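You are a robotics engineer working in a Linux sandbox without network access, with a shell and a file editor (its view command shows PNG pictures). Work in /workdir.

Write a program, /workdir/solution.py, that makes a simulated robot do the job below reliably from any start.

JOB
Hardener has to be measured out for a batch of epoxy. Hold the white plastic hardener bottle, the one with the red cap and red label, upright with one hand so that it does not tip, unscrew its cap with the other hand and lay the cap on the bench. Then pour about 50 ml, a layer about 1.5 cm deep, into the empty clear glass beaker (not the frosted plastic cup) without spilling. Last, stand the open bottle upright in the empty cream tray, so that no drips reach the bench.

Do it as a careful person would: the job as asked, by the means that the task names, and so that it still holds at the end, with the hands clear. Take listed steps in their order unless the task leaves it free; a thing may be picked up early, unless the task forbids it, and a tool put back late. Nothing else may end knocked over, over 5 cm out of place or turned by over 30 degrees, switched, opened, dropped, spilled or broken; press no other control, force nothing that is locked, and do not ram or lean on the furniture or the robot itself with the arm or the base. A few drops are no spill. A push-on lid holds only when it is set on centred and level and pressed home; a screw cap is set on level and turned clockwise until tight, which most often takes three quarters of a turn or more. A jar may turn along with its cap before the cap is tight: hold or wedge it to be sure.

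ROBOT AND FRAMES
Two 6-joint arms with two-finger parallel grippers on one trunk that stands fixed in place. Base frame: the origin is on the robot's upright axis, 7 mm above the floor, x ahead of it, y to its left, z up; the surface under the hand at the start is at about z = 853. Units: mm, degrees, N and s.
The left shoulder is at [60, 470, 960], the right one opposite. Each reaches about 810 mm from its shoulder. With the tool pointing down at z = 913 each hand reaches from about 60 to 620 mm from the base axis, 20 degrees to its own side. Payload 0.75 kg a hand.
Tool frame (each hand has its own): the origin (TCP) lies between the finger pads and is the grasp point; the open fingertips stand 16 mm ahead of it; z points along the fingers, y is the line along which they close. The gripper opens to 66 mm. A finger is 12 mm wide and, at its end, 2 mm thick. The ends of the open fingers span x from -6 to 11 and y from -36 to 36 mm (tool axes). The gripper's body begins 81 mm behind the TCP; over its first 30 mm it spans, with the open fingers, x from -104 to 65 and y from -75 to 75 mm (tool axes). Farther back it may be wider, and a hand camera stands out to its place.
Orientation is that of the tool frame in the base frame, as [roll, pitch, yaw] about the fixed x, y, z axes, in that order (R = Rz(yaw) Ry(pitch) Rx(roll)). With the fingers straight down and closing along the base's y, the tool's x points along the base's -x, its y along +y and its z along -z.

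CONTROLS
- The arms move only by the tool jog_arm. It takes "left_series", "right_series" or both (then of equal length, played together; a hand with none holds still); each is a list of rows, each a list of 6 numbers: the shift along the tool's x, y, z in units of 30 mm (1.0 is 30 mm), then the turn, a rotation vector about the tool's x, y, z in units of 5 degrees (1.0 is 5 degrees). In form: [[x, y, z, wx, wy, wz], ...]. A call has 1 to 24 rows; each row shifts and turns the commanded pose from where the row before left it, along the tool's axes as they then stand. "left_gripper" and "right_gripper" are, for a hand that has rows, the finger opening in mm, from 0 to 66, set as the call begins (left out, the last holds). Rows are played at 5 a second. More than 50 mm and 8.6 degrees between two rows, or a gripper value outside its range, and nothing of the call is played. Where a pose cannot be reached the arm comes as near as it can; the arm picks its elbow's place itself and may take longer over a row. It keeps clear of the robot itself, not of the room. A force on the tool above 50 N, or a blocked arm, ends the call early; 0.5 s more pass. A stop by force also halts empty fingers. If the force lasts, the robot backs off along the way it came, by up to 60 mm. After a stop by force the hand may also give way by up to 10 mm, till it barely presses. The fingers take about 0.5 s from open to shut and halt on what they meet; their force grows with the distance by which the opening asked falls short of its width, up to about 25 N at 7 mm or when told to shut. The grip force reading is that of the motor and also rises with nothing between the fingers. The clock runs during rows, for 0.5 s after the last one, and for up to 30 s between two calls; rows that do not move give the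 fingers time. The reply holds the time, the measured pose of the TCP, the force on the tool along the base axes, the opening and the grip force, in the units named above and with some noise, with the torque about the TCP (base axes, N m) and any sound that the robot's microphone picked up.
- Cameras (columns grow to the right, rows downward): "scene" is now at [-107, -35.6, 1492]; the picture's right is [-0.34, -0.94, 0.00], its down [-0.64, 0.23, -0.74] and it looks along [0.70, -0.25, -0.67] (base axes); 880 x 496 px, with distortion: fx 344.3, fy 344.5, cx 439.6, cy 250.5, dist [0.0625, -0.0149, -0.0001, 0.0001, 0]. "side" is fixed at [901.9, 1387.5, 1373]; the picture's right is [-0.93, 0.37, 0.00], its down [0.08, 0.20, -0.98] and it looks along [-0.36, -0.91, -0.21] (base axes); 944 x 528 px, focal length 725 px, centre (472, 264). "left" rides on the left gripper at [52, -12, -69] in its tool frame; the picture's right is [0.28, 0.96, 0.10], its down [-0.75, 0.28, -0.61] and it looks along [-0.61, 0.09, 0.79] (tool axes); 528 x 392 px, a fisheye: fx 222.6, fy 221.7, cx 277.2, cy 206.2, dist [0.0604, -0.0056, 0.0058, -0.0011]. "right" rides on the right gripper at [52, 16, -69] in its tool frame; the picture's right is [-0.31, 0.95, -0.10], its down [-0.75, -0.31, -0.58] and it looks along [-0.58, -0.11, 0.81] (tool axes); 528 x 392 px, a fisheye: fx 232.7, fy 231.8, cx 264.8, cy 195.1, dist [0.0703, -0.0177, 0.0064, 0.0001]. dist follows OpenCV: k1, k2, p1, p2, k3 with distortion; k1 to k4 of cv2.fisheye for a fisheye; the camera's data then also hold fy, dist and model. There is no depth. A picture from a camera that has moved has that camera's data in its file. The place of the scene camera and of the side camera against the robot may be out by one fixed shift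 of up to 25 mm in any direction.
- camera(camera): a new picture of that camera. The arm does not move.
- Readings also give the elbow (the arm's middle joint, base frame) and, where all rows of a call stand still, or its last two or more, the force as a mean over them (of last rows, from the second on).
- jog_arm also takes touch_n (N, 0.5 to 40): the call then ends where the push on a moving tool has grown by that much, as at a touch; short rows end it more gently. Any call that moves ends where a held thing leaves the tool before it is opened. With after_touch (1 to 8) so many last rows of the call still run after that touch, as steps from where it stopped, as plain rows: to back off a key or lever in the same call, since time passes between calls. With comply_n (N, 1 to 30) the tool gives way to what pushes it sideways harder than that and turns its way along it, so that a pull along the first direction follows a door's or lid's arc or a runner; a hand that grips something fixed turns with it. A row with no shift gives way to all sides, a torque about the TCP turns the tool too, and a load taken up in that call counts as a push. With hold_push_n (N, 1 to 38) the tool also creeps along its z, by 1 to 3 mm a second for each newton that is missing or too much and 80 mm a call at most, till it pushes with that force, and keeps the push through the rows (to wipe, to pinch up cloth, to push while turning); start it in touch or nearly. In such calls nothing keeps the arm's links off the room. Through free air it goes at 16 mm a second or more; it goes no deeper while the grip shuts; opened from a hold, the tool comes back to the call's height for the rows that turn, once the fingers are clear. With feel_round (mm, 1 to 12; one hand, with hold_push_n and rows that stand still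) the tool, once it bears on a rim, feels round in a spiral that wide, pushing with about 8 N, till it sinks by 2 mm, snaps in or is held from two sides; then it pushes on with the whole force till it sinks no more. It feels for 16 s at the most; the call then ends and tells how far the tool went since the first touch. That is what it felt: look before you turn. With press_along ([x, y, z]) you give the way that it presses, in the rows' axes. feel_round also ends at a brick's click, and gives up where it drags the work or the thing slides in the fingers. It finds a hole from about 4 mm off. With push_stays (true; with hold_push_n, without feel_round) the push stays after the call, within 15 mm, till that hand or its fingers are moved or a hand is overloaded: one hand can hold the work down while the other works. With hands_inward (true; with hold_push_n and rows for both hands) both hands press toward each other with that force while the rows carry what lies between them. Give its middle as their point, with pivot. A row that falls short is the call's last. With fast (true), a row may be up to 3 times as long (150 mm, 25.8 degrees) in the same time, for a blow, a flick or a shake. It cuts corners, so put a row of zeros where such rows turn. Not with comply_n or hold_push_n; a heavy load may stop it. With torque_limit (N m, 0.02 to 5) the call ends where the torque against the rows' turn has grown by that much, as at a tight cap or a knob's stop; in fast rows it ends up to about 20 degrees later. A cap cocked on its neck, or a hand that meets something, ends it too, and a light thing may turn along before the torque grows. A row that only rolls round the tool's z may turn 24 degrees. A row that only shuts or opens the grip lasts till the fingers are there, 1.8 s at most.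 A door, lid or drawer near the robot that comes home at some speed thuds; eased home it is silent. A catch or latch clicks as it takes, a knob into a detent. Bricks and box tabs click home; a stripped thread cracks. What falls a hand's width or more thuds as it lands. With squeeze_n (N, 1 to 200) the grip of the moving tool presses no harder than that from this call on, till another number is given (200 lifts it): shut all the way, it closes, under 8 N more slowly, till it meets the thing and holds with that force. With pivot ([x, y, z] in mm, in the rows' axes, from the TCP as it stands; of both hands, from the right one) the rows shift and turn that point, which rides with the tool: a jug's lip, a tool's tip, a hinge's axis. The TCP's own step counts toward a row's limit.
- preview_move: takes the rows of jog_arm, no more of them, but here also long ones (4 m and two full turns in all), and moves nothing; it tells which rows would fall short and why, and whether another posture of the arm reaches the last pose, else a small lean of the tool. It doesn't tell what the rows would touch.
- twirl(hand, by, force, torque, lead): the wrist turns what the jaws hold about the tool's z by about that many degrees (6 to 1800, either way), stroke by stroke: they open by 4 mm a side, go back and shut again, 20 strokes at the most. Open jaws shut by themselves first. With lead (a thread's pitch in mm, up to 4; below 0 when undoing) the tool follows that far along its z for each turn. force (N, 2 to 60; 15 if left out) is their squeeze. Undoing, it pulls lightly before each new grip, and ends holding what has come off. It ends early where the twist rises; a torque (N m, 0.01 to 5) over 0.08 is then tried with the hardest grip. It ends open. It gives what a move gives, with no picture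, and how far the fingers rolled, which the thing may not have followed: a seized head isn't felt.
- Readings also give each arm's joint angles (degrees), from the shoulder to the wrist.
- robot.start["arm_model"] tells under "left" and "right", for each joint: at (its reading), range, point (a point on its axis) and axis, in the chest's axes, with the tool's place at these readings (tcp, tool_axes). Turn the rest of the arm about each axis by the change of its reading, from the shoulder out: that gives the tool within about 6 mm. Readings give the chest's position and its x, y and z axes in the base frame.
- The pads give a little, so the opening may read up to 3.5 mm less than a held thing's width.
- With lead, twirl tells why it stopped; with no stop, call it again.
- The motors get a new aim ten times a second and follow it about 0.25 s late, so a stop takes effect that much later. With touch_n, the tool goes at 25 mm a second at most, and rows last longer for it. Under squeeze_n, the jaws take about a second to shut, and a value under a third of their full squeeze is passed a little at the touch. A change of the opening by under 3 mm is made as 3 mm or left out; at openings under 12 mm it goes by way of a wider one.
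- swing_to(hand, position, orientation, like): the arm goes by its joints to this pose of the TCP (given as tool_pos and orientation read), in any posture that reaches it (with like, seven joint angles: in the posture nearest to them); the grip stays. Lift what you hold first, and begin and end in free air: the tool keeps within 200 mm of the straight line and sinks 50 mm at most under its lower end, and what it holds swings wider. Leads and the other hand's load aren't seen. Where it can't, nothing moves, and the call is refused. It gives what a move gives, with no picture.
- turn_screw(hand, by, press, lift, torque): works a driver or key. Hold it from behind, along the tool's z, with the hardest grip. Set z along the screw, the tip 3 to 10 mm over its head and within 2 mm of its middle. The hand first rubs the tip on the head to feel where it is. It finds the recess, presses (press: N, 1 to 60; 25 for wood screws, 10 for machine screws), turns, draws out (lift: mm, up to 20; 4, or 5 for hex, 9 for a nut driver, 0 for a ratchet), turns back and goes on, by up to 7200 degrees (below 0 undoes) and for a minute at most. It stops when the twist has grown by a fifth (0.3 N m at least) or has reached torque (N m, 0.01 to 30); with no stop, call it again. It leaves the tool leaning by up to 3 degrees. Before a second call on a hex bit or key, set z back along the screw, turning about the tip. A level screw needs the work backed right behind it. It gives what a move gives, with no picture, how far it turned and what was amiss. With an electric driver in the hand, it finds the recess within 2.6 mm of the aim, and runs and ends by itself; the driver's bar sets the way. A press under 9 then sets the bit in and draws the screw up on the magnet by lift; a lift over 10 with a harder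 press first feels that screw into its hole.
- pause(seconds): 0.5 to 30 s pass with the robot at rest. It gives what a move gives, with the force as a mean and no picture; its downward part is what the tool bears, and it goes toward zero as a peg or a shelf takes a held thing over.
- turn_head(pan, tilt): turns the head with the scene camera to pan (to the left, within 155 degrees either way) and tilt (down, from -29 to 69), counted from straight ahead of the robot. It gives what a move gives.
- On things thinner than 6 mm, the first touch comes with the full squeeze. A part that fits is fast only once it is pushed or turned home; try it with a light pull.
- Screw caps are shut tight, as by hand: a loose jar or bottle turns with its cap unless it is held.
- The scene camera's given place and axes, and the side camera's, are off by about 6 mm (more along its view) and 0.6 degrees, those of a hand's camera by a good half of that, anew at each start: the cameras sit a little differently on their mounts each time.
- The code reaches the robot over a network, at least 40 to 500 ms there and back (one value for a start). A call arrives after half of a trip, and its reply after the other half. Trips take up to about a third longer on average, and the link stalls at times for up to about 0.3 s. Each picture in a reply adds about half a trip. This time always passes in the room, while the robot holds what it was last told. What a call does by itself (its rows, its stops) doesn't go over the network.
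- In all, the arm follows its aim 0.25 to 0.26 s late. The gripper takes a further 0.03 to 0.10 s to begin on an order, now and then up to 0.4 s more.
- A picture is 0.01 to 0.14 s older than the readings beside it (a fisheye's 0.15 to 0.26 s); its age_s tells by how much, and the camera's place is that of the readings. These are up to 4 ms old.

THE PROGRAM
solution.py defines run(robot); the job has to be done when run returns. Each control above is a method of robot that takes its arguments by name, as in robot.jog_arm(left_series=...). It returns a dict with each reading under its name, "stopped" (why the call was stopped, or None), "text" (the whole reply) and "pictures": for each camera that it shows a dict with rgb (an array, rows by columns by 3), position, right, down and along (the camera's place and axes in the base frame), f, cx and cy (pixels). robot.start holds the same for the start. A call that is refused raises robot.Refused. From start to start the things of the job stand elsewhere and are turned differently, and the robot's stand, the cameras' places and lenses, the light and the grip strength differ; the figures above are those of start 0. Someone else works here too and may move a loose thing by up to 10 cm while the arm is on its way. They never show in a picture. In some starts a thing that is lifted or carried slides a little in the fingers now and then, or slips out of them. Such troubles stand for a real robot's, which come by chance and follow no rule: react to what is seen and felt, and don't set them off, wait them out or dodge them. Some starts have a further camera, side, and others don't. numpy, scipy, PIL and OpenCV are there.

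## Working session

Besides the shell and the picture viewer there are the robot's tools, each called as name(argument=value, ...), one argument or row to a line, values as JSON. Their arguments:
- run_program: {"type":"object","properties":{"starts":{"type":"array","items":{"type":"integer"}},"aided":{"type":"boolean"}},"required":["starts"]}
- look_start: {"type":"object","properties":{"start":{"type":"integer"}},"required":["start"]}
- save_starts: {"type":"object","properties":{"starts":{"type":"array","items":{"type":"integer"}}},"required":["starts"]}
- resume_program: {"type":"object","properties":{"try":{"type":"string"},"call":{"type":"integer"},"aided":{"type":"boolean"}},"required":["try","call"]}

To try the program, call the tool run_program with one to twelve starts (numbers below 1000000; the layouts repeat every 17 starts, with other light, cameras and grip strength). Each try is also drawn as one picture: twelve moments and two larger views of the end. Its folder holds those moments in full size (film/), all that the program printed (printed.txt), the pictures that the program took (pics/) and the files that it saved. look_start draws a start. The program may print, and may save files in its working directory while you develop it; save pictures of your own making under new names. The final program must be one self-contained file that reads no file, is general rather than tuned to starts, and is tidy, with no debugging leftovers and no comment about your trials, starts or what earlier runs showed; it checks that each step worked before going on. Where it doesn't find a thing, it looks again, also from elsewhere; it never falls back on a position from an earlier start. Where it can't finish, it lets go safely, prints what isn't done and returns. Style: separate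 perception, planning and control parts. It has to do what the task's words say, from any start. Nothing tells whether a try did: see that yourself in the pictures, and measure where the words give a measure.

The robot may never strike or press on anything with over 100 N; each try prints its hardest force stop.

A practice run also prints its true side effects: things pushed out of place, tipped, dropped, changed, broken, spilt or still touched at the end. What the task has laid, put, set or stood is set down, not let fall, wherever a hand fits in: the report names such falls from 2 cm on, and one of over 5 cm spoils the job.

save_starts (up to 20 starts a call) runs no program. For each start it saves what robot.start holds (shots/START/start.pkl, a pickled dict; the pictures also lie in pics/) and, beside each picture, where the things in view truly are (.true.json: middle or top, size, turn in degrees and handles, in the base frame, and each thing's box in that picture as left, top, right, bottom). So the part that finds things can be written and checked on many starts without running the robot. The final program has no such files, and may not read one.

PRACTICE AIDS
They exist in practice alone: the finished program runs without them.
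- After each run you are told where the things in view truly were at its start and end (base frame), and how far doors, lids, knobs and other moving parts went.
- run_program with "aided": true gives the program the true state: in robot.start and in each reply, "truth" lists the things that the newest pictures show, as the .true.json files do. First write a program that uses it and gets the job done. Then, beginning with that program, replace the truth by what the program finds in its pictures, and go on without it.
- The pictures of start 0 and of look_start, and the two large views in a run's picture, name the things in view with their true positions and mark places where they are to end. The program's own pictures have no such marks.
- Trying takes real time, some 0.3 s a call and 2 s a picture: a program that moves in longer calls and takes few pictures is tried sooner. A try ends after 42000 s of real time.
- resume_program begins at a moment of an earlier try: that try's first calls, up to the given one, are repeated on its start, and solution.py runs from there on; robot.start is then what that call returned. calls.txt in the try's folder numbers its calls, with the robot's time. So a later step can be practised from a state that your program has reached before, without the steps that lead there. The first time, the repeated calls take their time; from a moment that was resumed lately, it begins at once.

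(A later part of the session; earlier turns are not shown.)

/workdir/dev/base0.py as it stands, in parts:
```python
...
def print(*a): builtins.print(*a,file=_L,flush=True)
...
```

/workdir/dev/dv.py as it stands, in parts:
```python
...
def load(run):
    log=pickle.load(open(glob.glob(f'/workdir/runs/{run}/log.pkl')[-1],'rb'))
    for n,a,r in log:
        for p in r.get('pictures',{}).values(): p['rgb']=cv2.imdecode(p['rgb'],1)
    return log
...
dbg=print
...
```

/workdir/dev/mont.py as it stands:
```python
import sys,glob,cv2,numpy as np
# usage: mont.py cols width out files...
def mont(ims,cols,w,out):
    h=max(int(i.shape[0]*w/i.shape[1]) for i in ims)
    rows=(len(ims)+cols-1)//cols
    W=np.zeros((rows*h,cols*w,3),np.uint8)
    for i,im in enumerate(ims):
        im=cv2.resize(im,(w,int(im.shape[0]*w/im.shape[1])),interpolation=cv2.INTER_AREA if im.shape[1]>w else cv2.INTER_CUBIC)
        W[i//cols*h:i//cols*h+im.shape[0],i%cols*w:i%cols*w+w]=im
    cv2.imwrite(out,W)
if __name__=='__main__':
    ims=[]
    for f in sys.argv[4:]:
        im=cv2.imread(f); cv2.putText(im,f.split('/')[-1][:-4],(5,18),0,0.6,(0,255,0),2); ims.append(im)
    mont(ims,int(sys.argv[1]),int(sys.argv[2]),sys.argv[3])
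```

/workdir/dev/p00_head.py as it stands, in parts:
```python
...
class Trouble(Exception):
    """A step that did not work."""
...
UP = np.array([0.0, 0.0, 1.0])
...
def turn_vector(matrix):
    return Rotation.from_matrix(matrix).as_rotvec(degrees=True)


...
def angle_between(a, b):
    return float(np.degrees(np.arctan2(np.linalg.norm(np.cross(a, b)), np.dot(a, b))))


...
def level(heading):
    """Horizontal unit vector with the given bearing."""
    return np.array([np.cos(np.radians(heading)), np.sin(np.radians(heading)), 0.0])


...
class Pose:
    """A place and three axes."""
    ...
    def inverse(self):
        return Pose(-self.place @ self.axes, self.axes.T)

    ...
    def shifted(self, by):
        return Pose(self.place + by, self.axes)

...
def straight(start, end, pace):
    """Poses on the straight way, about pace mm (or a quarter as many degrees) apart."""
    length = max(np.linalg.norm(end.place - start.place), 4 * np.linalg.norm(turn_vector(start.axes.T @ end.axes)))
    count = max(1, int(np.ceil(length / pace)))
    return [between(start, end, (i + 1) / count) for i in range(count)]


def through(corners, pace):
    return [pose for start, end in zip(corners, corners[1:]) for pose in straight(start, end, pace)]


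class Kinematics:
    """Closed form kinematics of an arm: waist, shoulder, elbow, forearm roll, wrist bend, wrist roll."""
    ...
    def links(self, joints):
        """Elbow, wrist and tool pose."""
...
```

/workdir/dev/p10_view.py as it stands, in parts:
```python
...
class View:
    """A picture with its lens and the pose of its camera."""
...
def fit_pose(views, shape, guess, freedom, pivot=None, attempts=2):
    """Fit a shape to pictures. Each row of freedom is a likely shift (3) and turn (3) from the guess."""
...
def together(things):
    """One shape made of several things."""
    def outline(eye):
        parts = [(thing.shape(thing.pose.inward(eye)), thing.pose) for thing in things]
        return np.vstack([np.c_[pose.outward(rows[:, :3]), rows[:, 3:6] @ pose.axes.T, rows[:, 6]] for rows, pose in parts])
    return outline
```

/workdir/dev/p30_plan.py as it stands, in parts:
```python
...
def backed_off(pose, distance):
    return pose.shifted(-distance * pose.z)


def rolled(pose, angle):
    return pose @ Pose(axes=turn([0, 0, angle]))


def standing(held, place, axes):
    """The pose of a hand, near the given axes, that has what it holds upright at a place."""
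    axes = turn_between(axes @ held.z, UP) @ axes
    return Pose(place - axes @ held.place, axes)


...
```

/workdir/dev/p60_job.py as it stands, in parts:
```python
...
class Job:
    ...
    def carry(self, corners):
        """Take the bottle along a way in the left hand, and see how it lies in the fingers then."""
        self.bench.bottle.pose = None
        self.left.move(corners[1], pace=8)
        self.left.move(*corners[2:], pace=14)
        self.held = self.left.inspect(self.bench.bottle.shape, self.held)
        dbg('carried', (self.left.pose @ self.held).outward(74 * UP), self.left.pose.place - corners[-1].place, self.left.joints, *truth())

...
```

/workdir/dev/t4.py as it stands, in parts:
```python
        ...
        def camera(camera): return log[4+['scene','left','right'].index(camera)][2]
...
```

```bash
cd /workdir/dev; mkdir -p old/b; cp p*.py old/b/; cat > p50_control.py <<'E'
# ======================================================================================
# Control
# ======================================================================================

STILL = [0.0] * 6


class Rig:
    """The robot with its newest readings."""

    def __init__(self, robot):
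        self.robot, self.readings = robot, robot.start

    @property
    def time(self):
        return self.readings["time_s"]

    def do(self, control, **arguments):
        try:
            self.readings = getattr(self.robot, control)(**arguments)
        except self.robot.Refused as refusal:
            raise Trouble(f"{control} was refused: {refusal}") from refusal
        return self.readings

    def picture(self, camera):
        return self.robot.camera(camera=camera)["pictures"][camera]


class Arm:
    """One arm, driven in the frame in which the things are located.

    The hand does not lie where the motors report it. Its camera tells the errors: an offset for each
    joint, a shift of the whole arm, and a small remainder that holds near the place of the last look.
    """

    def __init__(self, rig, hand, span):
        self.rig, self.hand = rig, hand
        self.span = span  # the width of what this hand grips
        self.kinematics = Kinematics(rig.robot.start, hand)
        self.errors = np.zeros(9)
        self.doubt = np.diag([0.8, 1.0, 1.5, 3.0, 3.0, 3.0, 12.0, 12.0, 12.0])  # rows of likely errors
        self.remainder = Pose()
        self.mount = Pose()  # from the camera's stated seat on the hand to its true one
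        self.aim = self.reading
        self.sag = np.zeros(6)    # the lag of each joint beyond the expected one
        self.sense = np.zeros(6)  # the way in which each joint turned last
        self.load = self.held = None  # the thing in the hand, and its pose in the tool frame

    def read(self, name):
        return self.rig.readings[f"{self.hand}_{name}"]

    @property
    def reading(self):
        return Pose(self.read("tool_pos"), Rotation.from_euler("xyz", self.read("orientation"), degrees=True).as_matrix())

    @property
    def joints(self):
        coarse = np.array(self.read("joint angles"))[Kinematics.USED] * self.kinematics.signs
        fine = self.kinematics.joints(self.reading, coarse[3])
        return fine if fine is not None and abs(fine - coarse).max() < 3 else coarse

    @property
    def pose(self):
        return self.remainder @ self.pose_with(self.errors)

    @property
    def load_pose(self):
        return self.pose @ self.held

    @property
    def holds(self):
        return self.span - 9 < self.read("gripper_width") < self.span + 2

    @property
    def carries(self):
        return bool(self.load and not self.load.pose)

    def distance(self, pose):
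        return float(np.linalg.norm(self.pose.place - pose.place))

    def pose_with(self, errors):
        return self.kinematics.pose(self.joints + errors[:6]).shifted(errors[6:])

    def joints_for(self, pose, twist=0.0):
        joints = self.kinematics.joints((self.remainder.inverse() @ pose).shifted(-self.errors[6:]), twist)
        return None if joints is None else joints - self.errors[:6]

    def balls(self, joints=None):
        balls = self.kinematics.balls((self.joints if joints is None else joints) + self.errors[:6])
        return (self.remainder @ Pose(self.errors[6:])).carry(balls)

    # ---- Seeing

    def calibrate_camera(self):
        """Find the camera's true seat from the open fingers in its picture. Tells if they showed well."""
        view = View(self.rig.picture(self.hand), self.reading.inverse())
        fit = fit_pose([view], finger_outline, Pose(), np.diag([3.5] * 3 + [0.3] * 3), view.pose.place, 4)
        if fit.support > 0.55:
            self.mount = fit.pose.inverse()
        return fit.support > 0.55

    def look(self, tool=None):
        return View(self.rig.picture(self.hand), (tool or self.pose) @ self.mount @ self.reading.inverse())

    def freedom(self, slack):
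        """The shifts and turns of the tool that its likely errors cause, and some slack (mm) beyond them."""
        tool = self.pose_with(self.errors)
        moved = [self.pose_with(self.errors + 0.01 * row) for row in self.doubt]
        rows = [100 * np.r_[m.place - tool.place, turn_vector(m.axes @ tool.axes.T)] for m in moved]
        return np.vstack([rows, slack * np.diag([1.0] * 3 + [0.3] * 3)])

    def learn(self, fit, tool, limit):
        """Take a fit as telling that the tool is at a pose, unless it is weak or moves the tool beyond a limit."""
        dbg('  learn', self.hand, round(fit.support, 2), 'moved', tool.place - self.pose.place, turn_vector(tool.axes @ self.pose.axes.T), 'chi', round(np.linalg.norm(fit.steps), 1))
        if fit.support < WEAK_SUPPORT or self.distance(tool) > limit:
            return False
        self.errors = self.errors + fit.steps[:9] @ self.doubt
        self.doubt = np.linalg.cholesky(fit.covariance[:9, :9]).T @ self.doubt
        self.remainder = tool @ self.pose_with(self.errors).inverse()
        return True

    def register(self, things, limit):
        """Look at things that stand at known places, and learn from it where the hand is."""
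        tool = self.pose_with(self.errors)
        fit = fit_pose([self.look(tool)], together(things), Pose(), -self.freedom(2), tool.place, 4)
        return self.learn(fit, fit.pose.inverse() @ tool, limit)

    def observe(self, views, limit):
        """Learn where the hand is from how other cameras show what it holds."""
        tool = self.pose_with(self.errors)
        fit = fit_pose(views, self.load.shape, tool @ self.held, self.freedom(7), tool.place, 4)
        return self.learn(fit, fit.pose @ self.held.inverse(), limit)

    def inspect(self):
        """See with the hand's own camera how the load lies in the fingers. Tells if it shows there."""
        view = self.look(Pose())
        slides = (np.diag([4.0, 0.7, 2.5, 0, 2.0, 1.0]), np.diag([10.0, 0.7, 6.0, 0, 7.0, 1.0]))
        fit = max((fit_pose([view], self.load.shape, self.held, slide, np.zeros(3), 3) for slide in slides),
                  key=lambda fit: fit.support)
        dbg('  inspect', self.load.name, round(fit.support, 2), 'tcp in thing', fit.pose.inverse().place, 'axis', fit.pose.z * 57.3, 'slid', fit.pose.inverse().place - self.held.inverse().place, round(angle_between(fit.pose.z, self.held.z), 1))
        if fit.support > WEAK_SUPPORT:
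            self.held = fit.pose
        return fit.support > WEAK_SUPPORT

    # ---- Moving

    def jog(self, rows, **options):
        """Play rows. Tells why they were stopped, if they were."""
        return self.rig.do("jog_arm", **{f"{self.hand}_series": rows}, **options)["stopped"]

    def grip(self, opening, squeeze=200):
        self.jog([STILL] * 4, **{f"{self.hand}_gripper": float(opening)}, squeeze_n=squeeze)

    def aim_for(self, joints, sense):
        """The pose to ask for so that the joints come to rest at these angles, against weight and friction."""
        elbow, wrist, tool = self.kinematics.links(joints)
        lever = np.dot([0.6, 0.6, 0.4], [elbow, wrist, tool.place] - self.kinematics.shoulder) @ level(joints[0]) / 1050
        droop = np.array([0, 2.4 * lever, 0.45, 0, 0.1, 0])
        play = np.array([0.13, 0.47 + 1.18 * lever, 0.45, 0.15, 0.22, 0.2])
        return self.kinematics.pose(joints - droop + sense * play + self.sag)

    def resume(self):
        """Take up the aim again after the robot has stopped by itself."""
        self.aim = self.aim_for(self.joints, self.sense)

    def expect_no_stop(self, stopped):
        if stopped:
            self.resume()
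            raise Trouble(f"the {self.hand} hand was stopped: {stopped}")

    def roll(self, angle, pace, rise=0.0):
        """Turn the last joint alone, by pace degrees a row, while the tool backs off by rise."""
        count = int(np.clip(np.ceil(abs(angle) / pace), 1, 24))
        stopped = self.jog([[0, 0, -rise / count / 30, 0, 0, angle / count / 5]] * count)
        self.aim = rolled(backed_off(self.aim, rise), angle)
        self.sense[5] = np.sign(angle)
        self.expect_no_stop(stopped)

    def reach(self, pose, twist=0.0):
        joints = self.joints_for(pose, twist)
        if joints is None:
            raise Trouble(f"the {self.hand} arm cannot reach {np.round(pose.place)}")
        return joints

    def swing(self, goal):
        """Go by the joints, through free air."""
        joints, self.sag = self.reach(goal), np.zeros(6)
        sense = np.sign(joints - self.joints)
        aim = self.aim_for(joints, sense)
        stopped = self.rig.do("swing_to", hand=self.hand, position=aim.place.tolist(),
                              orientation=Rotation.from_matrix(aim.axes).as_euler("xyz", degrees=True).tolist(),
                              like=np.insert(joints * self.kinematics.signs, 2, 0).tolist())["stopped"]
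        self.aim, self.sense = aim, sense
        self.expect_no_stop(stopped)

    def follow(self, path, learn=True):
        """Lead the tool through poses, one a row, with each joint's lag allowed for. Tells why it stopped early."""
        joints, rows, aim, sense, travel = self.joints, [], self.aim, self.sense, np.zeros(6)
        for pose in path:
            following = self.reach(pose, joints[3])
            step = following - joints
            travel = np.where(step * travel > 0, travel + step, step)
            sense = np.where(abs(travel) > 0.08, np.sign(travel), sense)
            self.sag = self.sag * np.exp(-abs(step) / 25)
            joints, last, aim = following, aim, self.aim_for(following, sense)
            rows += rows_between(last, aim)
        rows.append(STILL)
        for first in range(0, len(rows), 24):
            stopped = self.jog(rows[first:first + 24])
            if stopped:
                self.resume()
                return stopped
        self.aim, self.sense = aim, sense
        dbg('SAG', self.hand, int(learn), len(rows), *np.round([*self.joints, *(self.kinematics.joints(aim, joints[3]) - self.joints), *sense, *travel, self.read('gripper_width'), *(self.pose.place - path[-1].place)], 2))
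        if learn:
            self.sag = np.clip(self.sag + joints - self.joints, -3, 3)
        return None

    def move(self, *corners, pace=20.0, learn=True):
        self.expect_no_stop(self.follow(through([self.pose, *corners], pace), learn))

    def settle(self, goal, pace=10.0, tolerance=1.5):
        for _ in range(4):
            self.move(goal, pace=pace)
            if self.distance(goal) < tolerance:
                break
        dbg('  settle', self.hand, _, self.pose.place - goal.place, turn_vector(self.pose.axes @ goal.axes.T), 'q', self.joints)

    def set_down(self, place):
        """Lower the load onto a place, upright and in short steps, until it bears on the surface."""
        goal = standing(self.held, place, self.pose.axes)
        self.settle(goal.shifted(26 * UP), tolerance=3)
        self.move(goal.shifted(12 * UP), pace=5)
        for height in np.arange(9, -20, -2.5):
            aim = goal.shifted(height * UP)
            stopped = self.follow([aim], learn=False)
            dbg('     down', height, self.pose.place - aim.place, self.read('force'))
            if stopped or self.pose.place[2] - aim.place[2] > 4:
                self.follow([self.pose], learn=False)
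                return
        raise Trouble(f"the {self.hand} hand met no surface")


def rows_between(start, end):
    rows = []
    for pose in straight(start, end, 33):
        step = start.inverse() @ pose
        rows.append(np.r_[step.place / 30, turn_vector(step.axes) / 5].tolist())
        start = pose
    return rows


E
grep -h "STOP" ../runs/01*/dev.txt; python3 - <<'E'
import sys; sys.path.insert(0,'/workdir/dev')
from dv import *
log=pickle.load(open('/workdir/runs/011_start51/log.pkl','rb'))
for i,(n,a,r) in enumerate(log):
    if r.get('stopped'):
        for j in (i-1,i,i+1,i+2):
            print(j,log[j][0],{k:(np.array(v).sum(0)*[30,30,30,5,5,5],len(v)) if 'series' in k else v for k,v in log[j][1].items()}); print(log[j][2]['text'][:900])
        break
E
```

```text
  STOP 124 jog_arm stopped in row 6 (right hand): the held thing left the tool; the commanded pose is now the measured one
  STOP 80 jog_arm stopped in row 16 (left hand): the held thing left the tool; the commanded pose is now the measured one
79 camera {'camera': 'scene'}
taken
80 jog_arm {'left_series': (array([-131.6,    9.7,  -17.6,   -0.9,   -0.5,   -0.5]), 16)}
time_s: 122.7
left_tool_pos: [373.2, -131.1, 1039.8]
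left_orientation: [164.5, 79.0, 114.8]
left_force: [0.5, -2.0, 1.1]
left_wrist_torque: [0.11, 0.18, -0.2]
left_gripper_width: 0.0
left_grip_force: 25.0
left_joint angles: [67.7, 31.7, 0.0, 79.2, 62.5, -20.4, -60.4]
left_elbow: [138.8, 276.8, 1184.1]
right_tool_pos: [240.0, -395.8, 1119.1]
right_orientation: [177.3, 17.9, -130.7]
right_force: [3.6, 2.3, 5.5]
right_wrist_torque: [-0.14, 0.25, 0.01]
right_gripper_width: 65.9
right_grip_force: 0.1
right_joint angles: [8.4, -38.7, 0.0, 113.7, 13.7, 93.0, -39.3]
right_elbow: [-79.1, -491.0, 1231.3]
left joints allow a turn about the tool's z of: [110.0, -230.0]
chest position: [-0.0, -0.1, 960.0]
chest axes: [[1.0, 0.0, 0.0], [0.0, 1.0, 0.0], [0.0, 0.0, 1.0]]
head pan, tilt: [0.0, 47.9]
heard: thud
stopped in row 16 (left hand): the held thing left the tool; the commanded pose is now the mea
81 camera {'camera': 'scene'}
taken
82 camera {'camera': 'scene'}
taken
```

```bash
cd /workdir/dev; ./lg 011_start46 200 | sed -n 1,70p
```

```text
# None
 learn left 0.52 moved [-9.3 -9.9 -3.4] [ 1.4 -0.1 2.5] chi 1.8
 learn right 0.48 moved [ 7.5 -19.6 13.3] [-0.8 -0.4 2.5] chi 2.1
# STATE 8 t=6.6 | T b [455 -71 925] yaw 87 tilt 0 foot 851 cap [455 -71 994] 87 0
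 plan to work on the bottle 5.3
relocate [454. -79. 858.5] [ 354. -139. 858.5]
 plan to move the bottle 1.3
 learn right 0.63 moved [-9.6 9.5 -0.6] [ 0.8 0.4 -0.2] chi 2.6
 learn right 0.72 moved [ 1.4 2.6 -1.8] [-1. -0.4 0.2] chi 2
 learn right 0.71 moved [-0.5 -0.3 0.1] [ 0.1 -0.1 -0. ] chi 1.1
 learn right 0.66 moved [ 0.1 -0.2 -0.4] [ 0.5 -0.4 0. ] chi 0.8
 plan to carry the bottle 0.6
lifted | T b [455 -70 952] yaw 87 tilt 0 foot 878 cap [455 -70 1021] 87 0
set | T b [353 -127 925] yaw 90 tilt 0 foot 851 cap [353 -127 994] 90 0
moved | T b [353 -127 925] yaw 90 tilt 0 foot 851 cap [353 -127 994] 90 0
 plan to hold the bottle 0.1
 learn left 0.69 moved [6.1 5.1 9.4] [ 0.7 -0.4 -0.1] chi 1.8
 learn left 0.5 moved [-5.2 -2.5 -5.1] [-1.2 -1.2 -0.6] chi 3.1
 learn left 0.5 moved [-0.2 -0. -1.3] [-0.5 -0.1 0.2] chi 2.7
 learn left 0.49 moved [ 0.2 -0. -1.3] [-0.1 -0.1 0.1] chi 2.4
 learn left 0.36 moved [ 0.5 -1.2 0.5] [-0. -0.2 -0. ] chi 2
pre | T b [353 -127 925] yaw 90 tilt 0 foot 851 cap [353 -127 994] 90 0
 inspect 0.41 [11.5 -0.4 -2.4] [-56.6 0.6 -9.1] steps [-0.1 -0.6 0.1 0. 0.1 -0.1]
held 55.4 | T b [353 -128 925] yaw 90 tilt 0 foot 851 cap [354 -128 994] 90 0
# STATE 64 t=88.1
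 plan to the cap 3.6
 learn right 0.59 moved [ 0.1 0.7 -0.3] [0.3 0.4 0.3] chi 1.1
 learn right 0.62 moved [-0. 0.8 -0.8] [-0. -0.2 -0.2] chi 1.3
 learn right 0.71 moved [ 0.1 -0.1 -0.4] [0.1 0. 0. ] chi 1.2
 learn right 0.7 moved [-0.1 0.1 0.3] [ 0.1 -0. -0. ] chi 1
stroke 34.3 | T b [353 -127 925] yaw 90 tilt 0 foot 851 cap [353 -127 995] 179 0
stroke 33.7 | T b [353 -128 925] yaw 90 tilt 0 foot 851 cap [353 -128 996] -92 0
stroke 34.3 | T b [353 -128 925] yaw 90 tilt 0 foot 851 cap [353 -128 997] -2 0
stroke 33.7 | T b [353 -128 925] yaw 90 tilt 0 foot 851 cap [353 -128 997] 88 0
stroke 34.3 | T b [353 -128 925] yaw 90 tilt 0 foot 851 cap [353 -129 997] 178 0
stroke 33.7 | T b [353 -128 925] yaw 90 tilt 0 foot 851 cap [353 -129 997] -91 0
test lift [-0.5 -0.6 7.6] [ 0. 0. -0.] 33.7 | T b [353 -128 925] yaw 90 tilt 0 foot 851 cap [352 -129 1005] -91 1
SETBACK 102 the cap is not loose yet | T b [353 -128 925] yaw 90 tilt 0 foot 851 cap [353 -129 999] -91 0
 plan to the cap 3.8
 learn right 0.55 moved [ 0.4 -0. 0.2] [-0.2 0.1 0.1] chi 0.7
 learn right 0.56 moved [-0.4 1.2 -1.1] [ 0.1 -0.5 -0.1] chi 1.6
 learn right 0.58 moved [ 0. -0.1 0.5] [-0.1 0.1 0. ] chi 1.2
 learn right 0.55 moved [-0.6 -1.1 -1.2] [ 0.5 -0.1 -0. ] chi 1.6
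 STOP 124 jog_arm stopped in row 6 (right hand): the held thing left the tool; the commanded pose is now the measured one
SETBACK 125 the right hand was stopped: stopped in row 6 (right hand): the held thing left the tool; the commanded pose is now the measured one | T b [340 -125 926] yaw 107 tilt 2 foot 850 cap [337 -1
 plan to the cap 4.6
 learn right 0.34 moved [1. 0.6 3.8] [-0.6 0.6 0. ] chi 0.7
 learn right 0.15 moved [4. 0.8 0.7] [ 0.3 -1.2 -0. ] chi 2.6
SETBACK 136 the right hand does not see the bottle where it stood | T b [340 -125 925] yaw 107 tilt 2 foot 850 cap [337 -125 998] -101 2
 plan to the cap 4.5
 learn right 0.34 moved [-0.2 -0.3 -0.2] [0. 0. 0.1] chi 0.6
 learn right 0.15 moved [4.5 2. 0.3] [-0.1 -1.5 -0.1] chi 3
SETBACK 147 the right hand does not see the bottle where it stood | T b [340 -125 925] yaw 107 tilt 2 foot 850 cap [337 -125 998] -101 2
```

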